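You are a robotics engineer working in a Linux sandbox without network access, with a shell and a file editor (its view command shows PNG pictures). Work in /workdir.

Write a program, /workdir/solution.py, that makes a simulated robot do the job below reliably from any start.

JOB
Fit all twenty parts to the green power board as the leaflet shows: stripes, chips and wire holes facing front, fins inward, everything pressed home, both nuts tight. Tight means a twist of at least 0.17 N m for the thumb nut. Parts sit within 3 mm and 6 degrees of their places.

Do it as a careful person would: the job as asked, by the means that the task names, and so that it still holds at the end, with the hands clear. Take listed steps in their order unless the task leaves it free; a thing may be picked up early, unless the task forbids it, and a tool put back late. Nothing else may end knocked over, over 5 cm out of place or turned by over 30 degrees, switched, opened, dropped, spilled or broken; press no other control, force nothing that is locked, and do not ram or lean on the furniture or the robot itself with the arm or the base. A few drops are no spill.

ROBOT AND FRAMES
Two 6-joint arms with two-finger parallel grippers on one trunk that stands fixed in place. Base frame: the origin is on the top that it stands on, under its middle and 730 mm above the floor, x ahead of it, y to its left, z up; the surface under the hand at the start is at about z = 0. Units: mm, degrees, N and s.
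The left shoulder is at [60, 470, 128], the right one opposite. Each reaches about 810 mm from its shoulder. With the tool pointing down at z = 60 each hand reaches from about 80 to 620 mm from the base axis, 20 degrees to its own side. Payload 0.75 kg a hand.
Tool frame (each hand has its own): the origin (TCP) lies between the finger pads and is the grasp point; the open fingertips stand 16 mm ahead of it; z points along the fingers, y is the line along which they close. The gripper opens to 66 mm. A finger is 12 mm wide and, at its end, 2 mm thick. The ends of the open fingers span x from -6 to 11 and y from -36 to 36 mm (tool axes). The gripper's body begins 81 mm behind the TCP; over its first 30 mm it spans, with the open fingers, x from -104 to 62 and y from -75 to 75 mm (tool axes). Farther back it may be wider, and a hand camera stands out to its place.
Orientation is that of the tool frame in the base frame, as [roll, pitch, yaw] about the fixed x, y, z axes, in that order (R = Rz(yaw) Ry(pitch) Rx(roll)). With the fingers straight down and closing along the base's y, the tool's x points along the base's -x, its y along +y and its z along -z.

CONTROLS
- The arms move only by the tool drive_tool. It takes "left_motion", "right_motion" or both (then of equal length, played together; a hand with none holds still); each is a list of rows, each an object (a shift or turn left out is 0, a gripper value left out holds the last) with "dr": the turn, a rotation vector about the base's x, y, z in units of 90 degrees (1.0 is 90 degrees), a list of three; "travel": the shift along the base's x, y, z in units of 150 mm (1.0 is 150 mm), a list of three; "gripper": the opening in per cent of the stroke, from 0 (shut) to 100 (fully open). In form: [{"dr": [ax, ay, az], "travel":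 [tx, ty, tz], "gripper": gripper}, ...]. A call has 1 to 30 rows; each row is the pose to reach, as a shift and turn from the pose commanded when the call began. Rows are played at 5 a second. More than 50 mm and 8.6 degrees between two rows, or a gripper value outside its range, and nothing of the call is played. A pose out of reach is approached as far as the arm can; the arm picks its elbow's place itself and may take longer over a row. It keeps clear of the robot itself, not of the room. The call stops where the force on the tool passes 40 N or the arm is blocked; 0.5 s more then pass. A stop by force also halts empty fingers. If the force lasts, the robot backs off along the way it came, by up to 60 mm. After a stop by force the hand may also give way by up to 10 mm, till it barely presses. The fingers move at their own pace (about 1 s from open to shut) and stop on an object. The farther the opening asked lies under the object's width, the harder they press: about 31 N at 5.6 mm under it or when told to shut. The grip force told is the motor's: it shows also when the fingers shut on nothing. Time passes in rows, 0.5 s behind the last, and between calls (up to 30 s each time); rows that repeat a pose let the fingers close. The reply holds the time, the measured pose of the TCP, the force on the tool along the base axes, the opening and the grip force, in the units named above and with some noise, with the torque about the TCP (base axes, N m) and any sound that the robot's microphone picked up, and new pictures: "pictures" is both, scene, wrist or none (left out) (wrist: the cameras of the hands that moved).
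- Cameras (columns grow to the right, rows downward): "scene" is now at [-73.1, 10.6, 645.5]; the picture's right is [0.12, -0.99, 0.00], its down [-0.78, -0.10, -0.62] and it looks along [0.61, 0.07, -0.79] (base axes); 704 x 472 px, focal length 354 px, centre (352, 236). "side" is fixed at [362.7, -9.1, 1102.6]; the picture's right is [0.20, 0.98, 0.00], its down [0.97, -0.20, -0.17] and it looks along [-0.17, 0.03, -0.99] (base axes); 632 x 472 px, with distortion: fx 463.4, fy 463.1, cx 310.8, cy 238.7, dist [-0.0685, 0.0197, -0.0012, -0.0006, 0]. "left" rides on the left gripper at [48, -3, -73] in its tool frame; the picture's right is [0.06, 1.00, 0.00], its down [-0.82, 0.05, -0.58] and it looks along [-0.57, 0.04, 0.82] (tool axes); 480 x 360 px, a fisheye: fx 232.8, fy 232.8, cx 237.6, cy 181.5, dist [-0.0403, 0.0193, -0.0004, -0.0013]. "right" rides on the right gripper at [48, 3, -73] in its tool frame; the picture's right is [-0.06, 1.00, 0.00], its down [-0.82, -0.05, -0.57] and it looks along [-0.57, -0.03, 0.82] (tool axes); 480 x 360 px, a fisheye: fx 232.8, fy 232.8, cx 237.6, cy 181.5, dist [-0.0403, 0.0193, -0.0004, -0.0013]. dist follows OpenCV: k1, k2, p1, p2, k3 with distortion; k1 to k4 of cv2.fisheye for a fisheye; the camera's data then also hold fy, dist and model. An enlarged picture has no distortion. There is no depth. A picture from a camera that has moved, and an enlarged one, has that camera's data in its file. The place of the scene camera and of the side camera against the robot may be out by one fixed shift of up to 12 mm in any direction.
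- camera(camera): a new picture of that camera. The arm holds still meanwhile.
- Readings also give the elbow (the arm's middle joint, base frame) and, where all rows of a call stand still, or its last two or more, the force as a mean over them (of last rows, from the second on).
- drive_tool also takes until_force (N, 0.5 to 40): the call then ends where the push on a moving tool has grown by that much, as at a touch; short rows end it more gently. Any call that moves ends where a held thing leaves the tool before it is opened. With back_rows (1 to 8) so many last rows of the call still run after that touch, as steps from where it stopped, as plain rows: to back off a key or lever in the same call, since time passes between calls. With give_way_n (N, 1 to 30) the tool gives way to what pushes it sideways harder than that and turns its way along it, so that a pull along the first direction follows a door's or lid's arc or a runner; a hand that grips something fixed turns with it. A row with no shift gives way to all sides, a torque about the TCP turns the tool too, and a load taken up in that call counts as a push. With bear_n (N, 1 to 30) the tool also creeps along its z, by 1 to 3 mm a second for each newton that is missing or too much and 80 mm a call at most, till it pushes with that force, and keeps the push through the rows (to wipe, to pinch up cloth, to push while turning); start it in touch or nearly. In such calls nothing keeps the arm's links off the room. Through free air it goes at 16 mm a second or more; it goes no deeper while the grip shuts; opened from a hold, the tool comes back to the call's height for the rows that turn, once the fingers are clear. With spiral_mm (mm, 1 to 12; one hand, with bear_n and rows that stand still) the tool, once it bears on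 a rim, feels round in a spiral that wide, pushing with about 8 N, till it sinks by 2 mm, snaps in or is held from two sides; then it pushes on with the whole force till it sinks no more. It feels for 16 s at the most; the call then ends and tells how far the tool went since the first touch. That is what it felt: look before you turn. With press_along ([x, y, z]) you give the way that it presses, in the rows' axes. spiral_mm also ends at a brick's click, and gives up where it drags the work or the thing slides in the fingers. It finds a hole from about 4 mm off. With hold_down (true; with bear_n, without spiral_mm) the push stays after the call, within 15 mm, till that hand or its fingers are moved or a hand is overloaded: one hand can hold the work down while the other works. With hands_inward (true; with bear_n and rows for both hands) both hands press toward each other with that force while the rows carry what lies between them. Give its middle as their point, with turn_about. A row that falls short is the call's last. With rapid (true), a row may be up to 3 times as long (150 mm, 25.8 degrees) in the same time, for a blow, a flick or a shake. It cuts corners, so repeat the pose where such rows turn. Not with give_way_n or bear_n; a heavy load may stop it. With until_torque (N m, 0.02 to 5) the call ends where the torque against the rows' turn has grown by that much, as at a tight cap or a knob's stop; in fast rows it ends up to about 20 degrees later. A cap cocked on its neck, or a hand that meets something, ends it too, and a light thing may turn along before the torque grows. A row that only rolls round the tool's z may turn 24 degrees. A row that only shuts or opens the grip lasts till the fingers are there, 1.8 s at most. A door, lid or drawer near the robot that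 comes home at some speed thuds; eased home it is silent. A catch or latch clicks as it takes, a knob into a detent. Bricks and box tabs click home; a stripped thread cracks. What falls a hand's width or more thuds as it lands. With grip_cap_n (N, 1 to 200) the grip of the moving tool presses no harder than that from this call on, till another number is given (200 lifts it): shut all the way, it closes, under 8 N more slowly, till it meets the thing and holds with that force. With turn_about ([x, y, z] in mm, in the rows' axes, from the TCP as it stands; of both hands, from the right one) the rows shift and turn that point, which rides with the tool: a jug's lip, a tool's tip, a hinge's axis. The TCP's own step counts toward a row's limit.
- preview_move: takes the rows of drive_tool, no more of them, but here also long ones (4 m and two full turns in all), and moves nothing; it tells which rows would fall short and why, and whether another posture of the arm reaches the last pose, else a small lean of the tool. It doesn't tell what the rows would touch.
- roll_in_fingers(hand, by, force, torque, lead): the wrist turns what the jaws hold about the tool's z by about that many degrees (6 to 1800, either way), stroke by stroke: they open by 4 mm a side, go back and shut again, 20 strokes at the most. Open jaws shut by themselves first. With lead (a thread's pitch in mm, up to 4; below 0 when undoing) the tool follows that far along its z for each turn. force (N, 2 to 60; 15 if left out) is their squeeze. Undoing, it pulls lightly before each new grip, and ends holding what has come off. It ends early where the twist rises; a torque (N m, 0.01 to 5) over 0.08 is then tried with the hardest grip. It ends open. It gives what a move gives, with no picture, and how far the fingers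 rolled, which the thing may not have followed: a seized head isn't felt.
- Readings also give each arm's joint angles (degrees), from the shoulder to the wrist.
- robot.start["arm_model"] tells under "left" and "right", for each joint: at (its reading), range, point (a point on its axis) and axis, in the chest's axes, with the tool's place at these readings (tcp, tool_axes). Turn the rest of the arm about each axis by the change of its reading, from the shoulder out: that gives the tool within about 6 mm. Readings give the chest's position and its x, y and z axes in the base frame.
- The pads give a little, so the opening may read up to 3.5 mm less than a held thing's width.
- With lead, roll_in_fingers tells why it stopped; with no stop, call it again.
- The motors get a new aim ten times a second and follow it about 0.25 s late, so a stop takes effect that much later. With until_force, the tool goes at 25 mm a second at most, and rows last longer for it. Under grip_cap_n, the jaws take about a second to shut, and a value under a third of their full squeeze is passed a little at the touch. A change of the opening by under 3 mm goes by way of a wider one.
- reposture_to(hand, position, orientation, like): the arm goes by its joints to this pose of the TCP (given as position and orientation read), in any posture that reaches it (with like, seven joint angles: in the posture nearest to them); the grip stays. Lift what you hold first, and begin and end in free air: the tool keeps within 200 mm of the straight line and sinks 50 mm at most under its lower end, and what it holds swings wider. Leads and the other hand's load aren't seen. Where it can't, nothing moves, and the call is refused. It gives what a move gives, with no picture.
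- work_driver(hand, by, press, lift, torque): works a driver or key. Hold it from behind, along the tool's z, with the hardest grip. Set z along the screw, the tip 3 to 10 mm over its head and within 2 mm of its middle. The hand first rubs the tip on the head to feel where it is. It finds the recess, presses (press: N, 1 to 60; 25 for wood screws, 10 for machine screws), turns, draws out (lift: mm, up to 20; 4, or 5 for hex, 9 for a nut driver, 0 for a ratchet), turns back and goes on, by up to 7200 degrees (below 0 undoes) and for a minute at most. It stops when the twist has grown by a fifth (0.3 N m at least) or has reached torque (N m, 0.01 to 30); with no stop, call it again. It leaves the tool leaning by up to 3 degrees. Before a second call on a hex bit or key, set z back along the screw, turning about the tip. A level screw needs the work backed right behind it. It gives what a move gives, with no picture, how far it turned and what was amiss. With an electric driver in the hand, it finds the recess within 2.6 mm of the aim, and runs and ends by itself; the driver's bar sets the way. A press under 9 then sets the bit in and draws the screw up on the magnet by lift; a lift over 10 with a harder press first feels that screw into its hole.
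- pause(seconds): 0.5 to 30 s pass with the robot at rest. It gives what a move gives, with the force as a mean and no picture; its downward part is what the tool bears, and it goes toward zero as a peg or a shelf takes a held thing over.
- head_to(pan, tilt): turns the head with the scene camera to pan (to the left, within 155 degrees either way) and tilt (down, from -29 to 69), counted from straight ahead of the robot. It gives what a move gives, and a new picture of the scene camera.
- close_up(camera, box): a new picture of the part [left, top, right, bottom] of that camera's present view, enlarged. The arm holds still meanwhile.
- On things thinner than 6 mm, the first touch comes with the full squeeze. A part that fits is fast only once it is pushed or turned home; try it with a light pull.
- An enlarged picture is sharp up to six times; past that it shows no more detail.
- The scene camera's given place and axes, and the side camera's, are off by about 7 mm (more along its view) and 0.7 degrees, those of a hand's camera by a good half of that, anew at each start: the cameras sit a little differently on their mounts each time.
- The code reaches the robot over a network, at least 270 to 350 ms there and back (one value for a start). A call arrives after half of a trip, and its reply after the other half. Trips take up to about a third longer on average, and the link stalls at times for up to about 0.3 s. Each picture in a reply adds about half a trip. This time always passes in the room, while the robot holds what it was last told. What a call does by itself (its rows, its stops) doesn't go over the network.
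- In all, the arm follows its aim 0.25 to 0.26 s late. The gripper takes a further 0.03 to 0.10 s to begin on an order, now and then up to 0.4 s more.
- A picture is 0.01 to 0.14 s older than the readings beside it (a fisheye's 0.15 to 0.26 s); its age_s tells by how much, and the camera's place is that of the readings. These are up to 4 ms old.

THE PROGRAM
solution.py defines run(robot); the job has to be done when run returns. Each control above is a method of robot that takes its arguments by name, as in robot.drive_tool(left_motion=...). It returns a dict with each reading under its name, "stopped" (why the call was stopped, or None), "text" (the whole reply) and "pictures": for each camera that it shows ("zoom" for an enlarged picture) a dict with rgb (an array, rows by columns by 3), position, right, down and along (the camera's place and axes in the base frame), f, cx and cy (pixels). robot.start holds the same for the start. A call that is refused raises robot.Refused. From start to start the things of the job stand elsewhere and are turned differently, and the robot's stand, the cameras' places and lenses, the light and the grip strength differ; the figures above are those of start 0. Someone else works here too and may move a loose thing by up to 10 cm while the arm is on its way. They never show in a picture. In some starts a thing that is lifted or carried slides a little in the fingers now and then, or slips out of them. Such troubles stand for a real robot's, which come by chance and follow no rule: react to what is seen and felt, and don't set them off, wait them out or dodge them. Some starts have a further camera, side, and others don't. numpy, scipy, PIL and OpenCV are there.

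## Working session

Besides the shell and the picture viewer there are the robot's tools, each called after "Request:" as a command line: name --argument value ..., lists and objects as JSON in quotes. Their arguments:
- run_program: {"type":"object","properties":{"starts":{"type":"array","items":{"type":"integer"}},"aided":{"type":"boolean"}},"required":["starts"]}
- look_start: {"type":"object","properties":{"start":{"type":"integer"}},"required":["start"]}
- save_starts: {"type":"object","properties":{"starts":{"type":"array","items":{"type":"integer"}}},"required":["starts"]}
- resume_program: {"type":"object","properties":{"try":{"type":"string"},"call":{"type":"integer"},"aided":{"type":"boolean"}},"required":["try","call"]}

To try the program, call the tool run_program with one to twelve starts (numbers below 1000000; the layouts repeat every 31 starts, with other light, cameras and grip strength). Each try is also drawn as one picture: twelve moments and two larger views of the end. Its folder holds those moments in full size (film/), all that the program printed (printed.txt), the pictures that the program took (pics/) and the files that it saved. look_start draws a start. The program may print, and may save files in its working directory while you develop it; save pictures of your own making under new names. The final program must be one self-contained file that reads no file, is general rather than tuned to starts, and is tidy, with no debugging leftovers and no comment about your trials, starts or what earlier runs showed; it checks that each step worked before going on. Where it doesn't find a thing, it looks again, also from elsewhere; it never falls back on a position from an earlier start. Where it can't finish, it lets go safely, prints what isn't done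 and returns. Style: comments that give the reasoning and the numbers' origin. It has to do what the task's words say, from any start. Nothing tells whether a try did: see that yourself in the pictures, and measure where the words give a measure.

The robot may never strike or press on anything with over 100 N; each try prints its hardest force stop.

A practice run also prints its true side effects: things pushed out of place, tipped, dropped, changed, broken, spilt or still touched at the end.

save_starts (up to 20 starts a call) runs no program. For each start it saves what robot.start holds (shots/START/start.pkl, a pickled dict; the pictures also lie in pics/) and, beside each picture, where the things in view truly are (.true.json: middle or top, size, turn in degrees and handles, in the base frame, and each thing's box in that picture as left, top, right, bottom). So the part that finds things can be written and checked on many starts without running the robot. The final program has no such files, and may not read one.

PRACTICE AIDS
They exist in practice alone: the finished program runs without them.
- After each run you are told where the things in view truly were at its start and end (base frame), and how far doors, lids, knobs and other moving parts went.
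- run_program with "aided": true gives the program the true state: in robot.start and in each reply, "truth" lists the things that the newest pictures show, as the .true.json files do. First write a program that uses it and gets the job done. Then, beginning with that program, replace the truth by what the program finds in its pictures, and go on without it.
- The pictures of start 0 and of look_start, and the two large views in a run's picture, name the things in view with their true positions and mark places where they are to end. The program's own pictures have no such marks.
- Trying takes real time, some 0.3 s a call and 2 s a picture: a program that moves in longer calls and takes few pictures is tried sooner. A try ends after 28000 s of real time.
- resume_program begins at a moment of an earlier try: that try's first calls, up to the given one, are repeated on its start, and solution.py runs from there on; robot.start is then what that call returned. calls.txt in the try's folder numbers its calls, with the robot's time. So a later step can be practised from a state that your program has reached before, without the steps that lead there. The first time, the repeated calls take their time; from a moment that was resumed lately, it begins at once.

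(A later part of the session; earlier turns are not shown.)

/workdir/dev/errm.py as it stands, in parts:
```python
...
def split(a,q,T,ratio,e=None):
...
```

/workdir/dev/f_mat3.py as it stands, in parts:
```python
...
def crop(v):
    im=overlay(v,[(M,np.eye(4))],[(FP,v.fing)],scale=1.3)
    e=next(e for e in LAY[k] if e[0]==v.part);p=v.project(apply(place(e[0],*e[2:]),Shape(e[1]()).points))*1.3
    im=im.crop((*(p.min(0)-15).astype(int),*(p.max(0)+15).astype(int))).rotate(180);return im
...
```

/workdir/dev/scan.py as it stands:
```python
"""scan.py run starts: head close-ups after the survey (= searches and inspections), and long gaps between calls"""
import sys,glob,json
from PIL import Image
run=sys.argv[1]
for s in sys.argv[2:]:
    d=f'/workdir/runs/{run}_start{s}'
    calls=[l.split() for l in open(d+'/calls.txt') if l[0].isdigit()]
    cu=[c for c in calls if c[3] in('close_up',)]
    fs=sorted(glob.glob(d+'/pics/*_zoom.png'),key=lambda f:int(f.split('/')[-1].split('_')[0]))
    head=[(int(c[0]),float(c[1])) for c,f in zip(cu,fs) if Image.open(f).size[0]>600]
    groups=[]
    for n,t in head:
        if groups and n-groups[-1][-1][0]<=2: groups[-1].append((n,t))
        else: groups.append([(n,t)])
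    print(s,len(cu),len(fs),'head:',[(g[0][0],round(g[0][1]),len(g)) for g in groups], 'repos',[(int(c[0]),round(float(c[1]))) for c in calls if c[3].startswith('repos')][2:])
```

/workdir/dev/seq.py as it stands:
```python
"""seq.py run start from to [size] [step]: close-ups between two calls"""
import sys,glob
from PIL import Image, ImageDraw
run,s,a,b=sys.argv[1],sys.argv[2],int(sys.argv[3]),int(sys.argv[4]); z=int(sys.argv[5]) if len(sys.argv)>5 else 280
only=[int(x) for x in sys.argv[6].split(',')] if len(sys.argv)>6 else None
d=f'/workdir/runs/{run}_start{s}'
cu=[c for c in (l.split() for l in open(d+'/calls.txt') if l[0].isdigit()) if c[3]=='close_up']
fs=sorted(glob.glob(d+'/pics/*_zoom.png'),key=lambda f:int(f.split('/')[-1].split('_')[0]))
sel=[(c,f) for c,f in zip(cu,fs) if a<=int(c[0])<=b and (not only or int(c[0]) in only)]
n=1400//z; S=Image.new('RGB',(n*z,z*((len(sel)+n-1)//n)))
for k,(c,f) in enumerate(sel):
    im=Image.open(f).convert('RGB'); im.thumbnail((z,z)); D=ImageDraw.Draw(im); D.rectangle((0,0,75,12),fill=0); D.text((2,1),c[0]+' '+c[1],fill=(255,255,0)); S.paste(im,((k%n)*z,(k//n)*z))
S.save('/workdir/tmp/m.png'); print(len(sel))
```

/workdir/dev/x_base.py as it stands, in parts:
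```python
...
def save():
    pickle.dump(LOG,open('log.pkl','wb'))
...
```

Request:
run_program --starts '[86,87,88,89,90,91,92,115,116,124]' --aided false

```text
start 86: the program ran to its end; ended at 1335 s after 788 calls; force stops 0; side effects: none; picture: runs/056_start86/film.png
truly, at the start (base frame, mm): transistor heat sink middle [321.0, 424.0, 32.0], turned -92.0 degrees; transistor heat sink middle [317.0, 293.0, 32.0], turned -92.0 degrees; cooling fan middle [386.0, 286.0, 39.0], turned -2.0 degrees; clamp bar middle [389.0, 407.0, 19.0], turned -92.0 degrees; film capacitor middle [261.0, 455.0, 24.0], turned -92.0 degrees; film capacitor middle [259.0, 386.0, 24.0], turned -92.0 degrees; large transformer middle [400.0, -234.0, 33.0], turned -85.0 degrees; small transformer middle [334.0, -361.0, 24.0], turned -85.0 degrees; ring choke middle [409.0, -321.0, 31.0], turned 5.0 degrees; relay middle [268.0, -364.0, 22.0], turned -85.0 degrees; thumb nut middle [257.0, 322.0, 22.0], turned -92.0 degrees; thumb nut middle [255.0, 262.0, 22.0], turned -92.0 degrees; striped capacitor middle [200.0, 458.0, 34.0], turned -92.0 degrees; striped capacitor middle [198.0, 394.0, 34.0], turned -2.0 degrees; striped capacitor middle [196.0, 331.0, 34.0], turned 88.0 degrees; striped capacitor middle [194.0, 267.0, 34.0], turned -92.0 degrees
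truly, at the end (base frame, mm): transistor heat sink middle [386.0, 80.0, 40.0], turned -90.0 degrees; transistor heat sink middle [333.0, 80.0, 40.0], turned 90.0 degrees; cooling fan middle [359.0, 144.0, 47.0], turned 90.0 degrees; clamp bar middle [360.0, 81.0, 68.0], turned -90.0 degrees; film capacitor middle [288.0, 120.0, 32.0], turned -90.0 degrees; film capacitor middle [288.0, 62.0, 32.0], turned -90.0 degrees; large transformer middle [372.0, -16.0, 41.0], turned -90.0 degrees; small transformer middle [298.0, 4.0, 32.0], turned -90.0 degrees; ring choke middle [384.0, -89.0, 39.0], turned 90.0 degrees; relay middle [338.0, -89.0, 30.0], turned -90.0 degrees; thumb nut middle [360.0, 110.0, 81.0], turned -153.0 degrees; thumb nut middle [360.0, 50.0, 81.0], turned -134.0 degrees; striped capacitor middle [240.0, 135.0, 42.0], turned -90.0 degrees; striped capacitor middle [240.0, 93.0, 42.0], turned -90.0 degrees; striped capacitor middle [240.0, 51.0, 42.0], turned -90.0 degrees; striped capacitor middle [240.0, 9.0, 42.0], turned -90.0 degrees
All twenty parts are fitted.

start 87: the program ran to its end; ended at 1283 s after 743 calls; force stops 0; side effects: none; picture: runs/056_start87/film.png
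truly, at the start (base frame, mm): transistor heat sink middle [377.0, 469.0, 32.0], turned -92.0 degrees; transistor heat sink middle [372.0, 338.0, 32.0], turned -92.0 degrees; cooling fan middle [441.0, 330.0, 39.0], turned -2.0 degrees; clamp bar middle [445.0, 451.0, 19.0], turned -92.0 degrees; film capacitor middle [317.0, 500.0, 24.0], turned -92.0 degrees; film capacitor middle [315.0, 431.0, 24.0], turned -92.0 degrees; large transformer middle [286.0, -201.0, 33.0], turned -56.0 degrees; small transformer middle [288.0, -345.0, 24.0], turned -56.0 degrees; ring choke middle [335.0, -274.0, 31.0], turned 34.0 degrees; relay middle [232.0, -379.0, 22.0], turned -56.0 degrees; thumb nut middle [312.0, 367.0, 22.0], turned -92.0 degrees; thumb nut middle [310.0, 307.0, 22.0], turned -92.0 degrees; striped capacitor middle [256.0, 504.0, 34.0], turned -92.0 degrees; striped capacitor middle [254.0, 440.0, 34.0], turned -2.0 degrees; striped capacitor middle [251.0, 377.0, 34.0], turned 88.0 degrees; striped capacitor middle [249.0, 313.0, 34.0], turned -92.0 degrees
truly, at the end (base frame, mm): transistor heat sink middle [437.0, 130.0, 40.0], turned -90.0 degrees; transistor heat sink middle [383.0, 130.0, 40.0], turned 90.0 degrees; cooling fan middle [410.0, 195.0, 47.0], turned 90.0 degrees; clamp bar middle [410.0, 129.0, 68.0], turned -90.0 degrees; film capacitor middle [338.0, 170.0, 32.0], turned -90.0 degrees; film capacitor middle [338.0, 112.0, 32.0], turned -90.0 degrees; large transformer middle [422.0, 34.0, 41.0], turned -90.0 degrees; small transformer middle [348.0, 54.0, 32.0], turned -90.0 degrees; ring choke middle [434.0, -39.0, 39.0], turned 90.0 degrees; relay middle [388.0, -39.0, 30.0], turned -90.0 degrees; thumb nut middle [410.0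, 160.0, 81.0], turned -88.0 degrees; thumb nut middle [410.0, 100.0, 81.0], turned -86.0 degrees; striped capacitor middle [291.0, 185.0, 42.0], turned -90.0 degrees; striped capacitor middle [290.0, 143.0, 42.0], turned -90.0 degrees; striped capacitor middle [290.0, 101.0, 42.0], turned -90.0 degrees; striped capacitor middle [290.0, 59.0, 42.0], turned -90.0 degrees
All twenty parts are fitted.

start 88: the program ran to its end; ended at 1313 s after 766 calls; force stops 0; side effects: none; picture: runs/056_start88/film.png
truly, at the start (base frame, mm): transistor heat sink middle [323.0, 434.0, 32.0], turned -86.0 degrees; transistor heat sink middle [332.0, 303.0, 32.0], turned -86.0 degrees; cooling fan middle [402.0, 303.0, 39.0], turned 4.0 degrees; clamp bar middle [393.0, 423.0, 19.0], turned -86.0 degrees; film capacitor middle [260.0, 458.0, 24.0], turned -86.0 degrees; film capacitor middle [265.0, 389.0, 24.0], turned -86.0 degrees; large transformer middle [376.0, -249.0, 33.0], turned -79.0 degrees; small transformer middle [323.0, -382.0, 24.0], turned -79.0 degrees; ring choke middle [393.0, -335.0, 31.0], turned 11.0 degrees; relay middle [258.0, -392.0, 22.0], turned -79.0 degrees; thumb nut middle [270.0, 325.0, 22.0], turned -86.0 degrees; thumb nut middle [274.0, 265.0, 22.0], turned -86.0 degrees; striped capacitor middle [199.0, 455.0, 34.0], turned -86.0 degrees; striped capacitor middle [204.0, 391.0, 34.0], turned 4.0 degrees; striped capacitor middle [208.0, 328.0, 34.0], turned 94.0 degrees; striped capacitor middle [213.0, 264.0, 34.0], turned -86.0 degrees
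truly, at the end (base frame, mm): transistor heat sink middle [436.0, 80.0, 40.0], turned -90.0 degrees; transistor heat sink middle [384.0, 80.0, 40.0], turned 90.0 degrees; cooling fan middle [409.0, 144.0, 47.0], turned 90.0 degrees; clamp bar middle [410.0, 80.0, 68.0], turned -90.0 degrees; film capacitor middle [338.0, 120.0, 32.0], turned -90.0 degrees; film capacitor middle [338.0, 62.0, 32.0], turned -90.0 degrees; large transformer middle [422.0, -16.0, 41.0], turned -90.0 degrees; small transformer middle [348.0, 4.0, 32.0], turned -90.0 degrees; ring choke middle [434.0, -89.0, 39.0], turned 90.0 degrees; relay middle [388.0, -89.0, 30.0], turned -90.0 degrees; thumb nut middle [410.0, 110.0, 81.0], turned -101.0 degrees; thumb nut middle [410.0, 50.0, 81.0], turned -83.0 degrees; striped capacitor middle [290.0, 135.0, 42.0], turned -90.0 degrees; striped capacitor middle [290.0, 93.0, 42.0], turned -90.0 degrees; striped capacitor middle [290.0, 51.0, 42.0], turned -90.0 degrees; striped capacitor middle [290.0, 9.0, 42.0], turned -90.0 degrees
All twenty parts are fitted.

start 89: the program ran to its end; ended at 1321 s after 773 calls; force stops 0; side effects: none; picture: runs/056_start89/film.png
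truly, at the start (base frame, mm): transistor heat sink middle [311.0, 430.0, 32.0], turned -93.0 degrees; transistor heat sink middle [304.0, 299.0, 32.0], turned -93.0 degrees; cooling fan middle [373.0, 290.0, 39.0], turned -3.0 degrees; clamp bar middle [379.0, 411.0, 19.0], turned -93.0 degrees; film capacitor middle [252.0, 462.0, 24.0], turned -93.0 degrees; film capacitor middle [248.0, 393.0, 24.0], turned -93.0 degrees; large transformer middle [346.0, -281.0, 33.0], turned -79.0 degrees; small transformer middle [292.0, -414.0, 24.0], turned -79.0 degrees; ring choke middle [362.0, -367.0, 31.0], turned 11.0 degrees; relay middle [226.0, -423.0, 22.0], turned -79.0 degrees; thumb nut middle [245.0, 329.0, 22.0], turned -93.0 degrees; thumb nut middle [242.0, 269.0, 22.0], turned -93.0 degrees; striped capacitor middle [191.0, 467.0, 34.0], turned -93.0 degrees; striped capacitor middle [188.0, 403.0, 34.0], turned -3.0 degrees; striped capacitor middle [184.0, 340.0, 34.0], turned 87.0 degrees; striped capacitor middle [181.0, 276.0, 34.0], turned -93.0 degrees
truly, at the end (base frame, mm): transistor heat sink middle [386.0, 80.0, 40.0], turned -90.0 degrees; transistor heat sink middle [334.0, 80.0, 40.0], turned 90.0 degrees; cooling fan middle [359.0, 145.0, 47.0], turned 90.0 degrees; clamp bar middle [361.0, 79.0, 68.0], turned -90.0 degrees; film capacitor middle [288.0, 120.0, 32.0], turned -90.0 degrees; film capacitor middle [288.0, 62.0, 32.0], turned -90.0 degrees; large transformer middle [372.0, -16.0, 41.0], turned -90.0 degrees; small transformer middle [298.0, 4.0, 32.0], turned -90.0 degrees; ring choke middle [384.0, -89.0, 39.0], turned 90.0 degrees; relay middle [338.0, -89.0, 30.0], turned -90.0 degrees; thumb nut middle [360.0,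 110.0, 81.0], turned -147.0 degrees; thumb nut middle [360.0, 50.0, 81.0], turned -134.0 degrees; striped capacitor middle [240.0, 135.0, 42.0], turned -90.0 degrees; striped capacitor middle [241.0, 93.0, 42.0], turned -90.0 degrees; striped capacitor middle [240.0, 51.0, 42.0], turned -90.0 degrees; striped capacitor middle [240.0, 10.0, 42.0], turned -90.0 degrees
All twenty parts are fitted.

start 90: the program ran to its end; ended at 1274 s after 773 calls; force stops 0; side effects: none; picture: runs/056_start90/film.png
truly, at the start (base frame, mm): transistor heat sink middle [326.0, 444.0, 32.0], turned -85.0 degrees; transistor heat sink middle [337.0, 313.0, 32.0], turned -85.0 degrees; cooling fan middle [406.0, 314.0, 39.0], turned 5.0 degrees; clamp bar middle [396.0, 434.0, 19.0], turned -85.0 degrees; film capacitor middle [263.0, 468.0, 24.0], turned -85.0 degrees; film capacitor middle [269.0, 399.0, 24.0], turned -85.0 degrees; large transformer middle [414.0, -222.0, 33.0], turned -90.0 degrees; small transformer middle [336.0, -342.0, 24.0], turned -90.0 degrees; ring choke middle [414.0, -310.0, 31.0], turned 0.0 degrees; relay middle [270.0, -339.0, 22.0], turned -90.0 degrees; thumb nut middle [274.0, 335.0, 22.0], turned -85.0 degrees; thumb nut middle [279.0, 275.0, 22.0], turned -85.0 degrees; striped capacitor middle [202.0, 464.0, 34.0], turned -85.0 degrees; striped capacitor middle [207.0, 400.0, 34.0], turned 5.0 degrees; striped capacitor middle [213.0, 337.0, 34.0], turned 95.0 degrees; striped capacitor middle [218.0, 273.0, 34.0], turned -85.0 degrees
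truly, at the end (base frame, mm): transistor heat sink middle [437.0, 129.0, 40.0], turned -90.0 degrees; transistor heat sink middle [384.0, 130.0, 40.0], turned 90.0 degrees; cooling fan middle [410.0, 195.0, 47.0], turned 90.0 degrees; clamp bar middle [410.0, 131.0, 68.0], turned -90.0 degrees; film capacitor middle [338.0, 169.0, 32.0], turned -90.0 degrees; film capacitor middle [338.0, 112.0, 32.0], turned -91.0 degrees; large transformer middle [422.0, 34.0, 41.0], turned -90.0 degrees; small transformer middle [348.0, 54.0, 32.0], turned -90.0 degrees; ring choke middle [434.0, -39.0, 39.0], turned 89.0 degrees; relay middle [388.0, -39.0, 30.0], turned -90.0 degrees; thumb nut middle [410.0, 160.0, 81.0], turned -144.0 degrees; thumb nut middle [410.0, 100.0, 81.0], turned -148.0 degrees; striped capacitor middle [290.0, 185.0, 42.0], turned -90.0 degrees; striped capacitor middle [290.0, 143.0, 42.0], turned -90.0 degrees; striped capacitor middle [290.0, 101.0, 42.0], turned -90.0 degrees; striped capacitor middle [291.0, 59.0, 42.0], turned -90.0 degrees
All twenty parts are fitted.

start 91: the program ran to its end; ended at 1342 s after 750 calls; force stops 0; side effects: none; picture: runs/056_start91/film.png
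truly, at the start (base frame, mm): transistor heat sink middle [350.0, 412.0, 32.0], turned -83.0 degrees; transistor heat sink middle [365.0, 282.0, 32.0], turned -83.0 degrees; cooling fan middle [435.0, 285.0, 39.0], turned 7.0 degrees; clamp bar middle [420.0, 405.0, 19.0], turned -83.0 degrees; film capacitor middle [286.0, 434.0, 24.0], turned -83.0 degrees; film capacitor middle [294.0, 365.0, 24.0], turned -83.0 degrees; large transformer middle [445.0, -308.0, 33.0], turned -103.0 degrees; small transformer middle [342.0, -408.0, 24.0], turned -103.0 degrees; ring choke middle [425.0, -394.0, 31.0], turned -13.0 degrees; relay middle [278.0, -390.0, 22.0], turned -103.0 degrees; thumb nut middle [302.0, 301.0, 22.0], turned -83.0 degrees; thumb nut middle [309.0, 242.0, 22.0], turned -83.0 degrees; striped capacitor middle [225.0, 427.0, 34.0], turned -83.0 degrees; striped capacitor middle [233.0, 364.0, 34.0], turned 7.0 degrees; striped capacitor middle [240.0, 301.0, 34.0], turned 97.0 degrees; striped capacitor middle [248.0, 238.0, 34.0], turned -83.0 degrees
truly, at the end (base frame, mm): transistor heat sink middle [436.0, 80.0, 40.0], turned -90.0 degrees; transistor heat sink middle [383.0, 80.0, 40.0], turned 90.0 degrees; cooling fan middle [410.0, 144.0, 47.0], turned 90.0 degrees; clamp bar middle [410.0, 80.0, 68.0], turned -90.0 degrees; film capacitor middle [338.0, 120.0, 32.0], turned -90.0 degrees; film capacitor middle [338.0, 62.0, 32.0], turned -90.0 degrees; large transformer middle [422.0, -16.0, 41.0], turned -90.0 degrees; small transformer middle [348.0, 4.0, 32.0], turned -91.0 degrees; ring choke middle [434.0, -89.0, 39.0], turned 90.0 degrees; relay middle [388.0, -89.0, 30.0], turned -90.0 degrees; thumb nut middle [410.0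, 110.0, 81.0], turned -94.0 degrees; thumb nut middle [410.0, 50.0, 81.0], turned -112.0 degrees; striped capacitor middle [291.0, 135.0, 42.0], turned -90.0 degrees; striped capacitor middle [290.0, 93.0, 42.0], turned -90.0 degrees; striped capacitor middle [291.0, 51.0, 42.0], turned -90.0 degrees; striped capacitor middle [290.0, 9.0, 42.0], turned -90.0 degrees
All twenty parts are fitted.

start 92: the program ran to its end; ended at 1296 s after 747 calls; force stops 0; side effects: none; picture: runs/056_start92/film.png
truly, at the start (base frame, mm): transistor heat sink middle [344.0, 454.0, 32.0], turned -91.0 degrees; transistor heat sink middle [342.0, 323.0, 32.0], turned -91.0 degrees; cooling fan middle [411.0, 317.0, 39.0], turned -1.0 degrees; clamp bar middle [413.0, 438.0, 19.0], turned -91.0 degrees; film capacitor middle [284.0, 484.0, 24.0], turned -91.0 degrees; film capacitor middle [283.0, 415.0, 24.0], turned -91.0 degrees; large transformer middle [326.0, -233.0, 33.0], turned -111.0 degrees; small transformer middle [210.0, -317.0, 24.0], turned -111.0 degrees; ring choke middle [294.0, -315.0, 31.0], turned -21.0 degrees; relay middle [149.0, -290.0, 22.0], turned -111.0 degrees; thumb nut middle [282.0, 350.0, 22.0], turned -91.0 degrees; thumb nut middle [281.0, 290.0, 22.0], turned -91.0 degrees; striped capacitor middle [223.0, 486.0, 34.0], turned -91.0 degrees; striped capacitor middle [222.0, 422.0, 34.0], turned -1.0 degrees; striped capacitor middle [221.0, 358.0, 34.0], turned 89.0 degrees; striped capacitor middle [220.0, 295.0, 34.0], turned -91.0 degrees
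truly, at the end (base frame, mm): transistor heat sink middle [436.0, 130.0, 40.0], turned -90.0 degrees; transistor heat sink middle [384.0, 130.0, 40.0], turned 90.0 degrees; cooling fan middle [409.0, 195.0, 47.0], turned 90.0 degrees; clamp bar middle [411.0, 130.0, 68.0], turned -90.0 degrees; film capacitor middle [338.0, 170.0, 32.0], turned -90.0 degrees; film capacitor middle [338.0, 112.0, 32.0], turned -90.0 degrees; large transformer middle [422.0, 34.0, 41.0], turned -90.0 degrees; small transformer middle [348.0, 54.0, 32.0], turned -90.0 degrees; ring choke middle [434.0, -39.0, 39.0], turned 90.0 degrees; relay middle [388.0, -39.0, 30.0], turned -90.0 degrees; thumb nut middle [410.0, 160.0, 81.0], turned -166.0 degrees; thumb nut middle [410.0, 100.0, 81.0], turned -137.0 degrees; striped capacitor middle [290.0, 184.0, 42.0], turned -90.0 degrees; striped capacitor middle [290.0, 143.0, 42.0], turned -90.0 degrees; striped capacitor middle [290.0, 101.0, 42.0], turned -90.0 degrees; striped capacitor middle [290.0, 59.0, 42.0], turned -90.0 degrees
All twenty parts are fitted.

start 115: the program ran to its end; ended at 1292 s after 755 calls; force stops 0; side effects: none; picture: runs/056_start115/film.png
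truly, at the start (base frame, mm): transistor heat sink middle [354.0, 413.0, 32.0], turned -96.0 degrees; transistor heat sink middle [340.0, 283.0, 32.0], turned -96.0 degrees; cooling fan middle [408.0, 270.0, 39.0], turned -6.0 degrees; clamp bar middle [421.0, 390.0, 19.0], turned -96.0 degrees; film capacitor middle [297.0, 449.0, 24.0], turned -96.0 degrees; film capacitor middle [290.0, 380.0, 24.0], turned -96.0 degrees; large transformer middle [313.0, -278.0, 33.0], turned -76.0 degrees; small transformer middle [267.0, -414.0, 24.0], turned -76.0 degrees; ring choke middle [335.0, -363.0, 31.0], turned 14.0 degrees; relay middle [203.0, -427.0, 22.0], turned -76.0 degrees; thumb nut middle [283.0, 316.0, 22.0], turned -96.0 degrees; thumb nut middle [276.0, 256.0, 22.0], turned -96.0 degrees; striped capacitor middle [237.0, 456.0, 34.0], turned -96.0 degrees; striped capacitor middle [230.0, 393.0, 34.0], turned -6.0 degrees; striped capacitor middle [223.0, 330.0, 34.0], turned 84.0 degrees; striped capacitor middle [216.0, 266.0, 34.0], turned -96.0 degrees
truly, at the end (base frame, mm): transistor heat sink middle [387.0, 80.0, 40.0], turned -90.0 degrees; transistor heat sink middle [333.0, 80.0, 40.0], turned 90.0 degrees; cooling fan middle [360.0, 145.0, 47.0], turned 90.0 degrees; clamp bar middle [359.0, 80.0, 68.0], turned -90.0 degrees; film capacitor middle [288.0, 120.0, 32.0], turned -90.0 degrees; film capacitor middle [288.0, 62.0, 32.0], turned -90.0 degrees; large transformer middle [372.0, -16.0, 41.0], turned -90.0 degrees; small transformer middle [298.0, 4.0, 32.0], turned -90.0 degrees; ring choke middle [384.0, -89.0, 39.0], turned 90.0 degrees; relay middle [338.0, -89.0, 30.0], turned -89.0 degrees; thumb nut middle [360.0,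 110.0, 81.0], turned -146.0 degrees; thumb nut middle [360.0, 50.0, 81.0], turned -137.0 degrees; striped capacitor middle [240.0, 135.0, 42.0], turned -90.0 degrees; striped capacitor middle [240.0, 93.0, 42.0], turned -90.0 degrees; striped capacitor middle [240.0, 51.0, 42.0], turned -90.0 degrees; striped capacitor middle [240.0, 8.0, 42.0], turned -90.0 degrees
All twenty parts are fitted.

start 116: the program ran to its end; ended at 1446 s after 833 calls; force stops 0; side effects: none; picture: runs/056_start116/film.png
truly, at the start (base frame, mm): transistor heat sink middle [335.0, 425.0, 32.0], turned -84.0 degrees; transistor heat sink middle [347.0, 295.0, 32.0], turned -84.0 degrees; cooling fan middle [417.0, 296.0, 39.0], turned 6.0 degrees; clamp bar middle [405.0, 416.0, 19.0], turned -84.0 degrees; film capacitor middle [272.0, 448.0, 24.0], turned -84.0 degrees; film capacitor middle [278.0, 379.0, 24.0], turned -84.0 degrees; large transformer middle [467.0, -240.0, 33.0], turned -89.0 degrees; small transformer middle [391.0, -363.0, 24.0], turned -89.0 degrees; ring choke middle [469.0, -328.0, 31.0], turned 1.0 degrees; relay middle [325.0, -361.0, 22.0], turned -89.0 degrees; thumb nut middle [284.0, 315.0, 22.0], turned -84.0 degrees; thumb nut middle [290.0, 256.0, 22.0], turned -84.0 degrees; striped capacitor middle [211.0, 443.0, 34.0], turned -84.0 degrees; striped capacitor middle [217.0, 380.0, 34.0], turned 6.0 degrees; striped capacitor middle [223.0, 317.0, 34.0], turned 96.0 degrees; striped capacitor middle [229.0, 253.0, 34.0], turned -84.0 degrees
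truly, at the end (base frame, mm): transistor heat sink middle [437.0, 80.0, 40.0], turned -90.0 degrees; transistor heat sink middle [383.0, 80.0, 40.0], turned 90.0 degrees; cooling fan middle [410.0, 146.0, 47.0], turned 90.0 degrees; clamp bar middle [409.0, 79.0, 68.0], turned -90.0 degrees; film capacitor middle [338.0, 120.0, 32.0], turned -90.0 degrees; film capacitor middle [338.0, 62.0, 32.0], turned -90.0 degrees; large transformer middle [422.0, -16.0, 41.0], turned 90.0 degrees; small transformer middle [348.0, 4.0, 32.0], turned -90.0 degrees; ring choke middle [434.0, -89.0, 39.0], turned 90.0 degrees; relay middle [388.0, -89.0, 30.0], turned -90.0 degrees; thumb nut middle [410.0, 110.0, 81.0], turned -141.0 degrees; thumb nut middle [410.0, 50.0, 81.0], turned -130.0 degrees; striped capacitor middle [291.0, 135.0, 42.0], turned -90.0 degrees; striped capacitor middle [290.0, 93.0, 42.0], turned -90.0 degrees; striped capacitor middle [290.0, 51.0, 42.0], turned -90.0 degrees; striped capacitor middle [289.0, 9.0, 43.0], turned -90.0 degrees
All twenty parts are fitted.

start 124: the program ran to its end; ended at 1395 s after 809 calls; force stops 0; side effects: none; picture: runs/056_start124/film.png
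truly, at the start (base frame, mm): transistor heat sink middle [322.0, 416.0, 32.0], turned -77.0 degrees; transistor heat sink middle [351.0, 288.0, 32.0], turned -77.0 degrees; cooling fan middle [419.0, 298.0, 39.0], turned 13.0 degrees; clamp bar middle [393.0, 416.0, 19.0], turned -77.0 degrees; film capacitor middle [257.0, 431.0, 24.0], turned -77.0 degrees; film capacitor middle [272.0, 364.0, 24.0], turned -77.0 degrees; large transformer middle [357.0, -269.0, 33.0], turned -105.0 degrees; small transformer middle [250.0, -365.0, 24.0], turned -105.0 degrees; ring choke middle [333.0, -354.0, 31.0], turned -15.0 degrees; relay middle [187.0, -344.0, 22.0], turned -105.0 degrees; thumb nut middle [286.0, 301.0, 22.0], turned -77.0 degrees; thumb nut middle [299.0, 242.0, 22.0], turned -77.0 degrees; striped capacitor middle [197.0, 419.0, 34.0], turned -77.0 degrees; striped capacitor middle [211.0, 357.0, 34.0], turned 13.0 degrees; striped capacitor middle [224.0, 294.0, 34.0], turned 103.0 degrees; striped capacitor middle [238.0, 232.0, 34.0], turned -77.0 degrees
truly, at the end (base frame, mm): transistor heat sink middle [436.0, 80.0, 40.0], turned -90.0 degrees; transistor heat sink middle [384.0, 80.0, 40.0], turned 90.0 degrees; cooling fan middle [410.0, 144.0, 47.0], turned 90.0 degrees; clamp bar middle [410.0, 79.0, 68.0], turned -90.0 degrees; film capacitor middle [338.0, 120.0, 32.0], turned -90.0 degrees; film capacitor middle [338.0, 62.0, 32.0], turned -90.0 degrees; large transformer middle [422.0, -16.0, 41.0], turned -90.0 degrees; small transformer middle [348.0, 4.0, 32.0], turned -90.0 degrees; ring choke middle [434.0, -89.0, 39.0], turned 90.0 degrees; relay middle [388.0, -89.0, 30.0], turned -90.0 degrees; thumb nut middle [410.0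, 110.0, 81.0], turned -170.0 degrees; thumb nut middle [410.0, 50.0, 81.0], turned -148.0 degrees; striped capacitor middle [290.0, 135.0, 42.0], turned -90.0 degrees; striped capacitor middle [290.0, 93.0, 42.0], turned -90.0 degrees; striped capacitor middle [291.0, 51.0, 42.0], turned -90.0 degrees; striped capacitor middle [290.0, 9.0, 42.0], turned -90.0 degrees
All twenty parts are fitted.
```

```bash
cd /workdir && cmp solution.py runs/056_start86/solution.py && echo "solution.py is the tested file"; python dev/scan.py 056 86 87 88 89 90 91 92 115 116 124 | sed 's/ repos.*//' | cut -c1-200; python - <<'E'
import glob
from PIL import Image, ImageDraw
def sheet(run, ss, out):
    S=Image.new('RGB',(3*540,330*((len(ss)+2)//3)))
    for k,s in enumerate(ss):
        fs=sorted(glob.glob(f'/workdir/runs/{run}_start{s}/pics/*_zoom.png'),key=lambda f:int(f.split('/')[-1].split('_')[0]))
        im=Image.open([f for f in fs if Image.open(f).size[0]>600][-1]).convert('RGB').crop((95,70,635,400))
        D=ImageDraw.Draw(im); D.rectangle((0,0,30,12),fill=0); D.text((3,1),str(s),fill=(255,255,0)); S.paste(im,((k%3)*540,(k//3)*330))
    S.save(out)
sheet('056',[86,87,88,89,90,91,92,115,116,124],'/workdir/tmp/m1.png')
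sheet('053',[55,56,58,59,60,61,110,111,112,113,114],'/workdir/tmp/m2.png')
E
```

```text
solution.py is the tested file
86 225 225 head: [(14, 15, 11), (357, 578, 12), (408, 657, 1), (788, 1335, 1)]
87 208 208 head: [(14, 14, 11), (743, 1282, 1)]
88 208 208 head: [(14, 16, 11), (766, 1313, 1)]
89 208 208 head: [(14, 16, 11), (773, 1321, 1)]
90 208 208 head: [(14, 14, 11), (773, 1274, 1)]
91 208 208 head: [(14, 16, 11), (750, 1342, 1)]
92 208 208 head: [(14, 14, 11), (747, 1296, 1)]
115 208 208 head: [(14, 15, 11), (755, 1292, 1)]
116 235 235 head: [(14, 18, 11), (250, 415, 13), (300, 512, 1), (828, 1434, 1)]
124 209 209 head: [(14, 15, 11), (809, 1394, 1)]
```

View /workdir/tmp/m1.png

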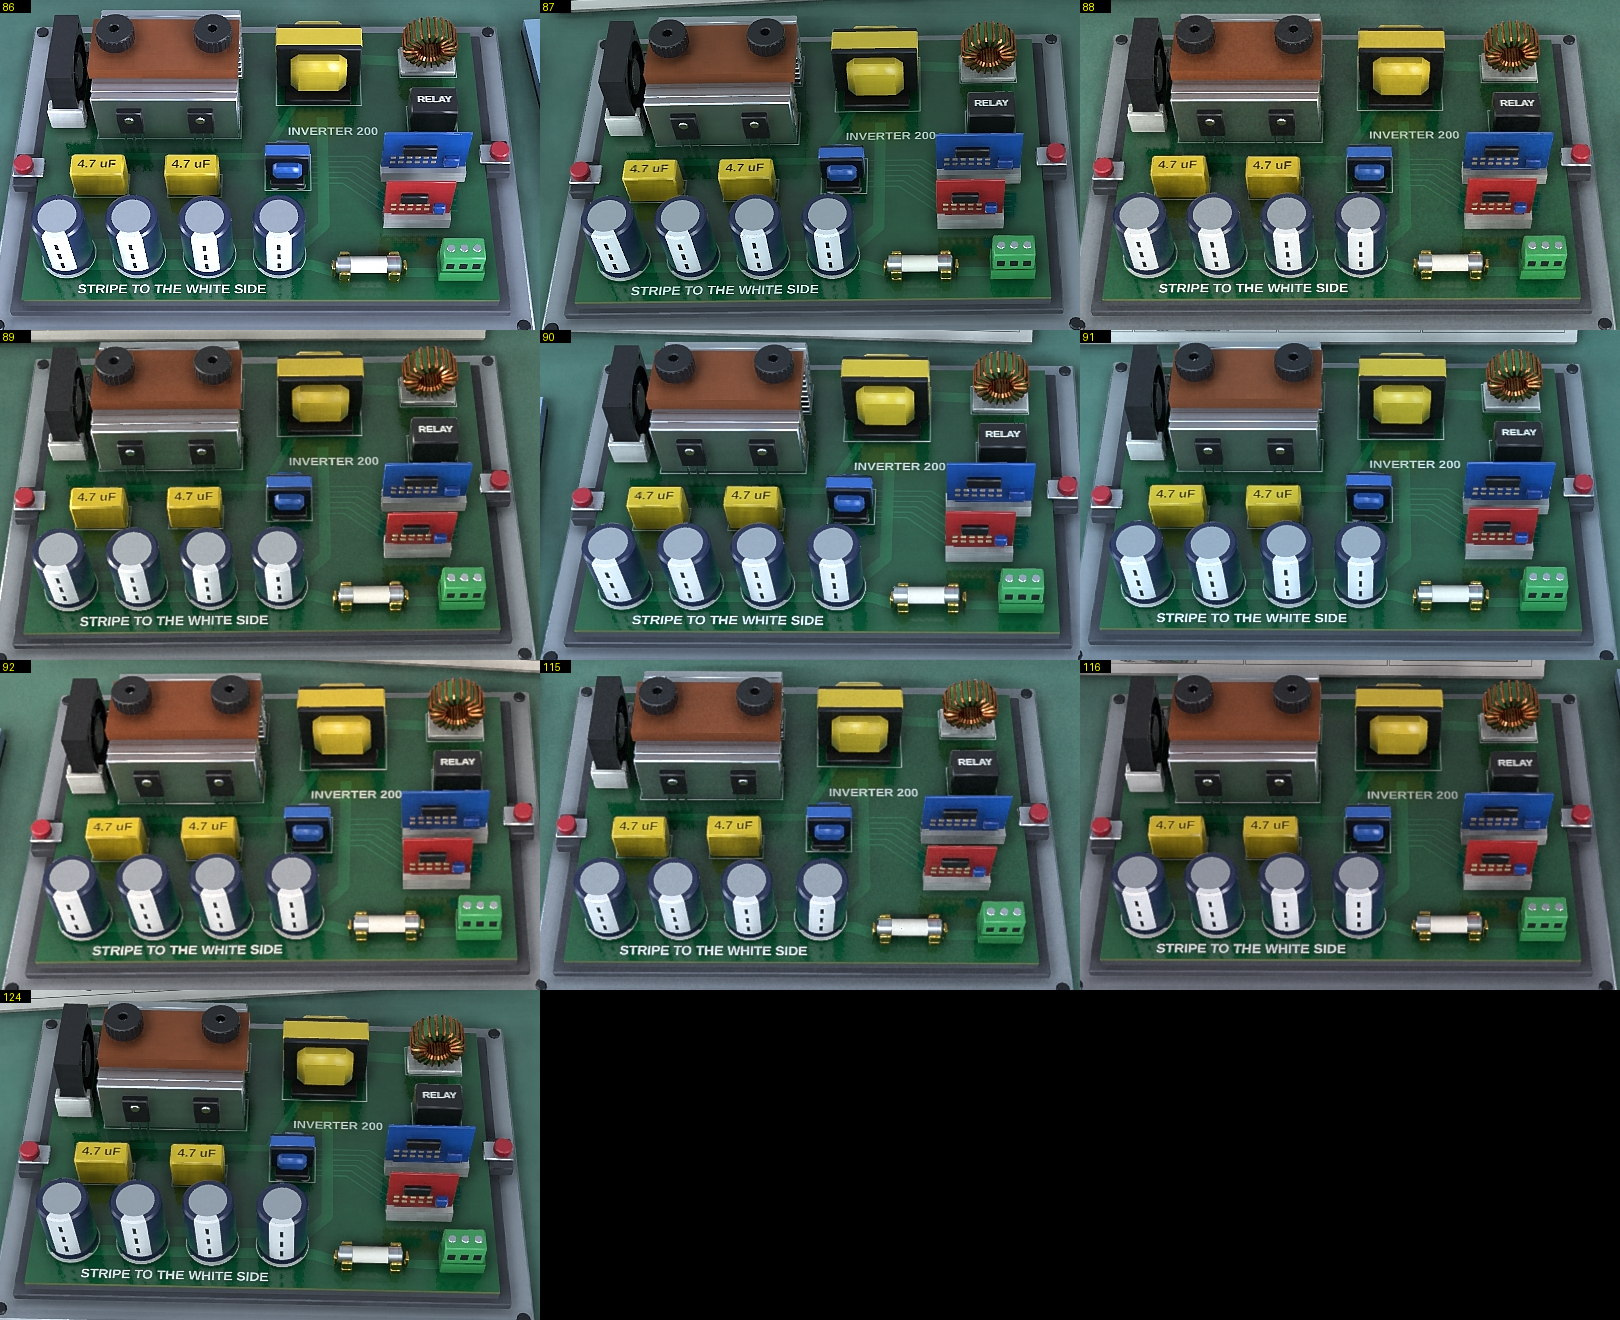

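View /workdir/tmp/m2.png

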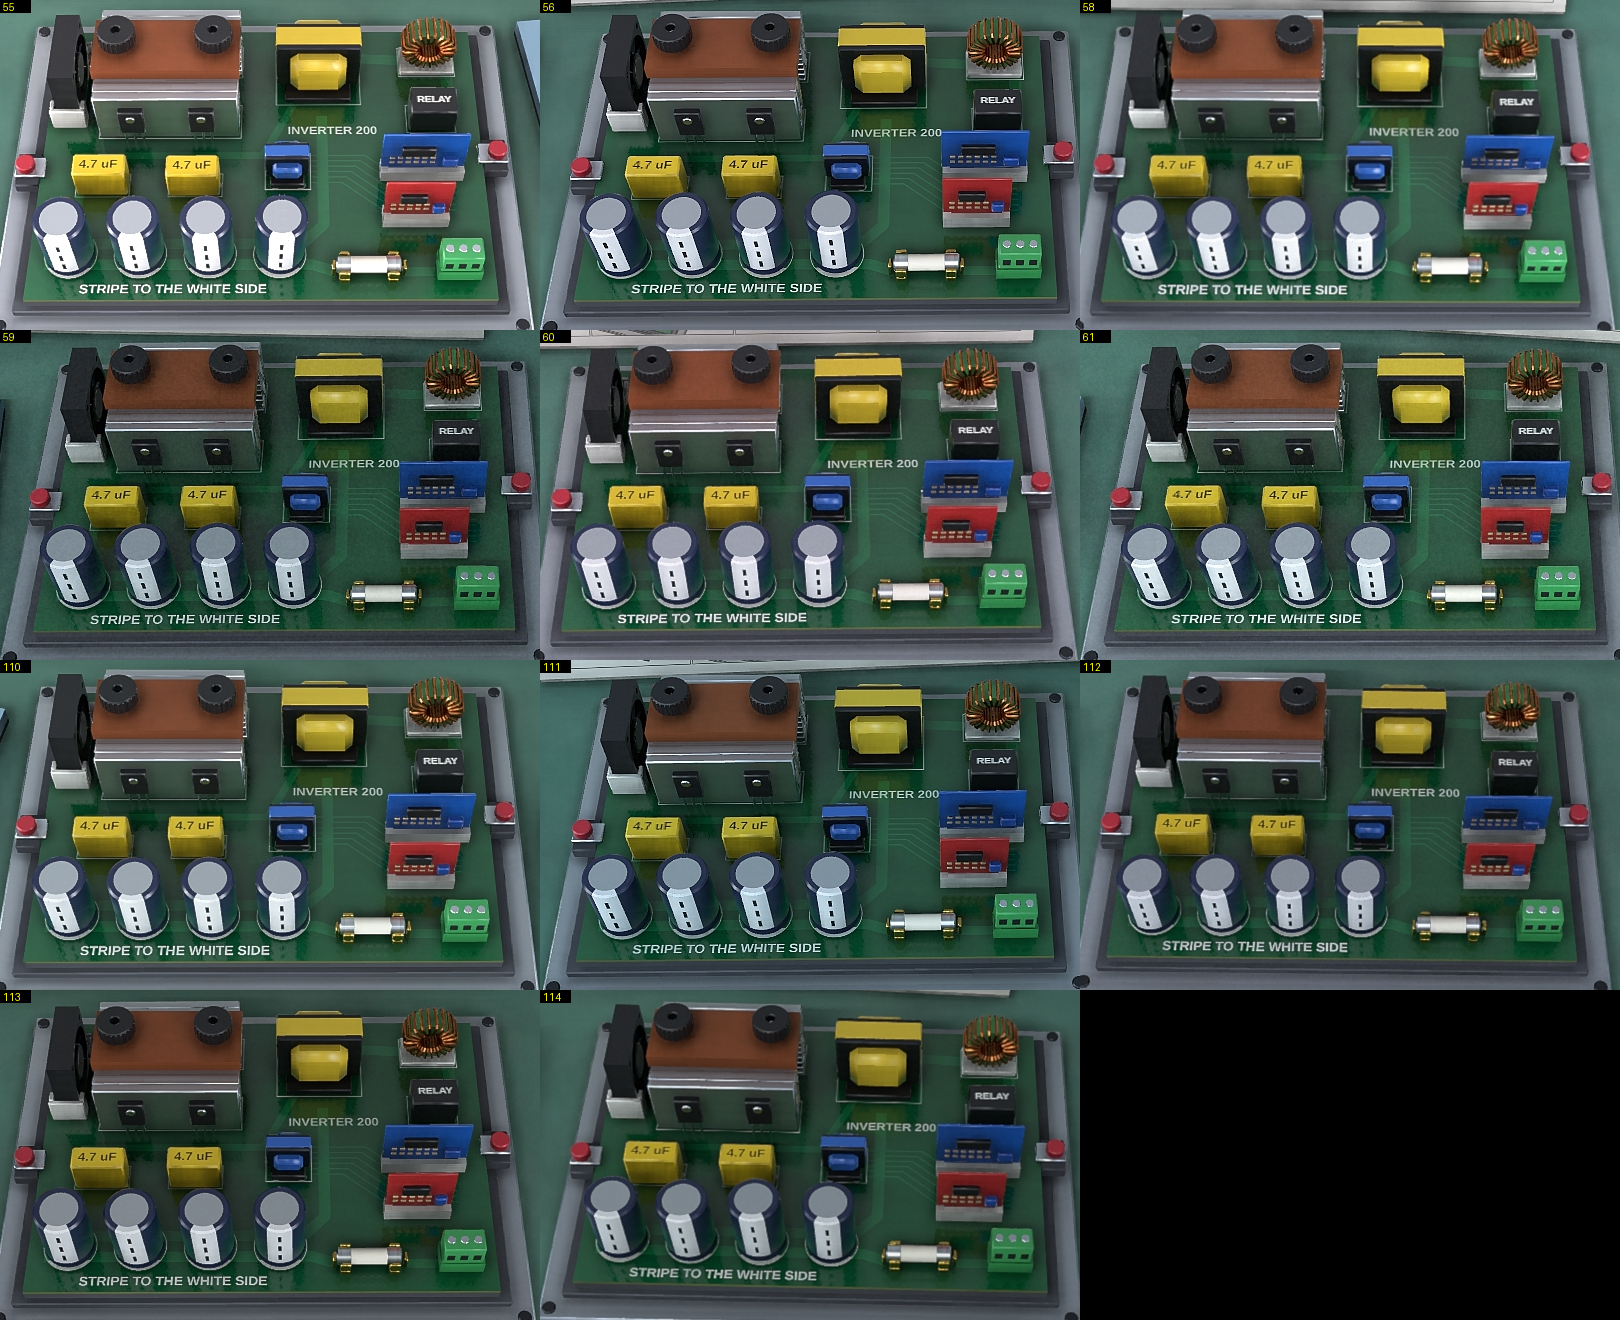

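```bash
cd /workdir && cmp solution.py tmp/solution_v15.py && echo same && timeout 60 python dev/seq.py 056 116 236 270 233 && cp tmp/m.png tmp/m116.png; timeout 60 python dev/seq.py 056 86 350 372 233 && cp tmp/m.png tmp/m86.png; ls -la tmp/m116.png tmp/m86.png
```

```text
same
21
16
-rw-r--r-- 1 agent agent 1182212 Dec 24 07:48 tmp/m116.png
-rw-r--r-- 1 agent agent  869014 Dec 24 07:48 tmp/m86.png
```

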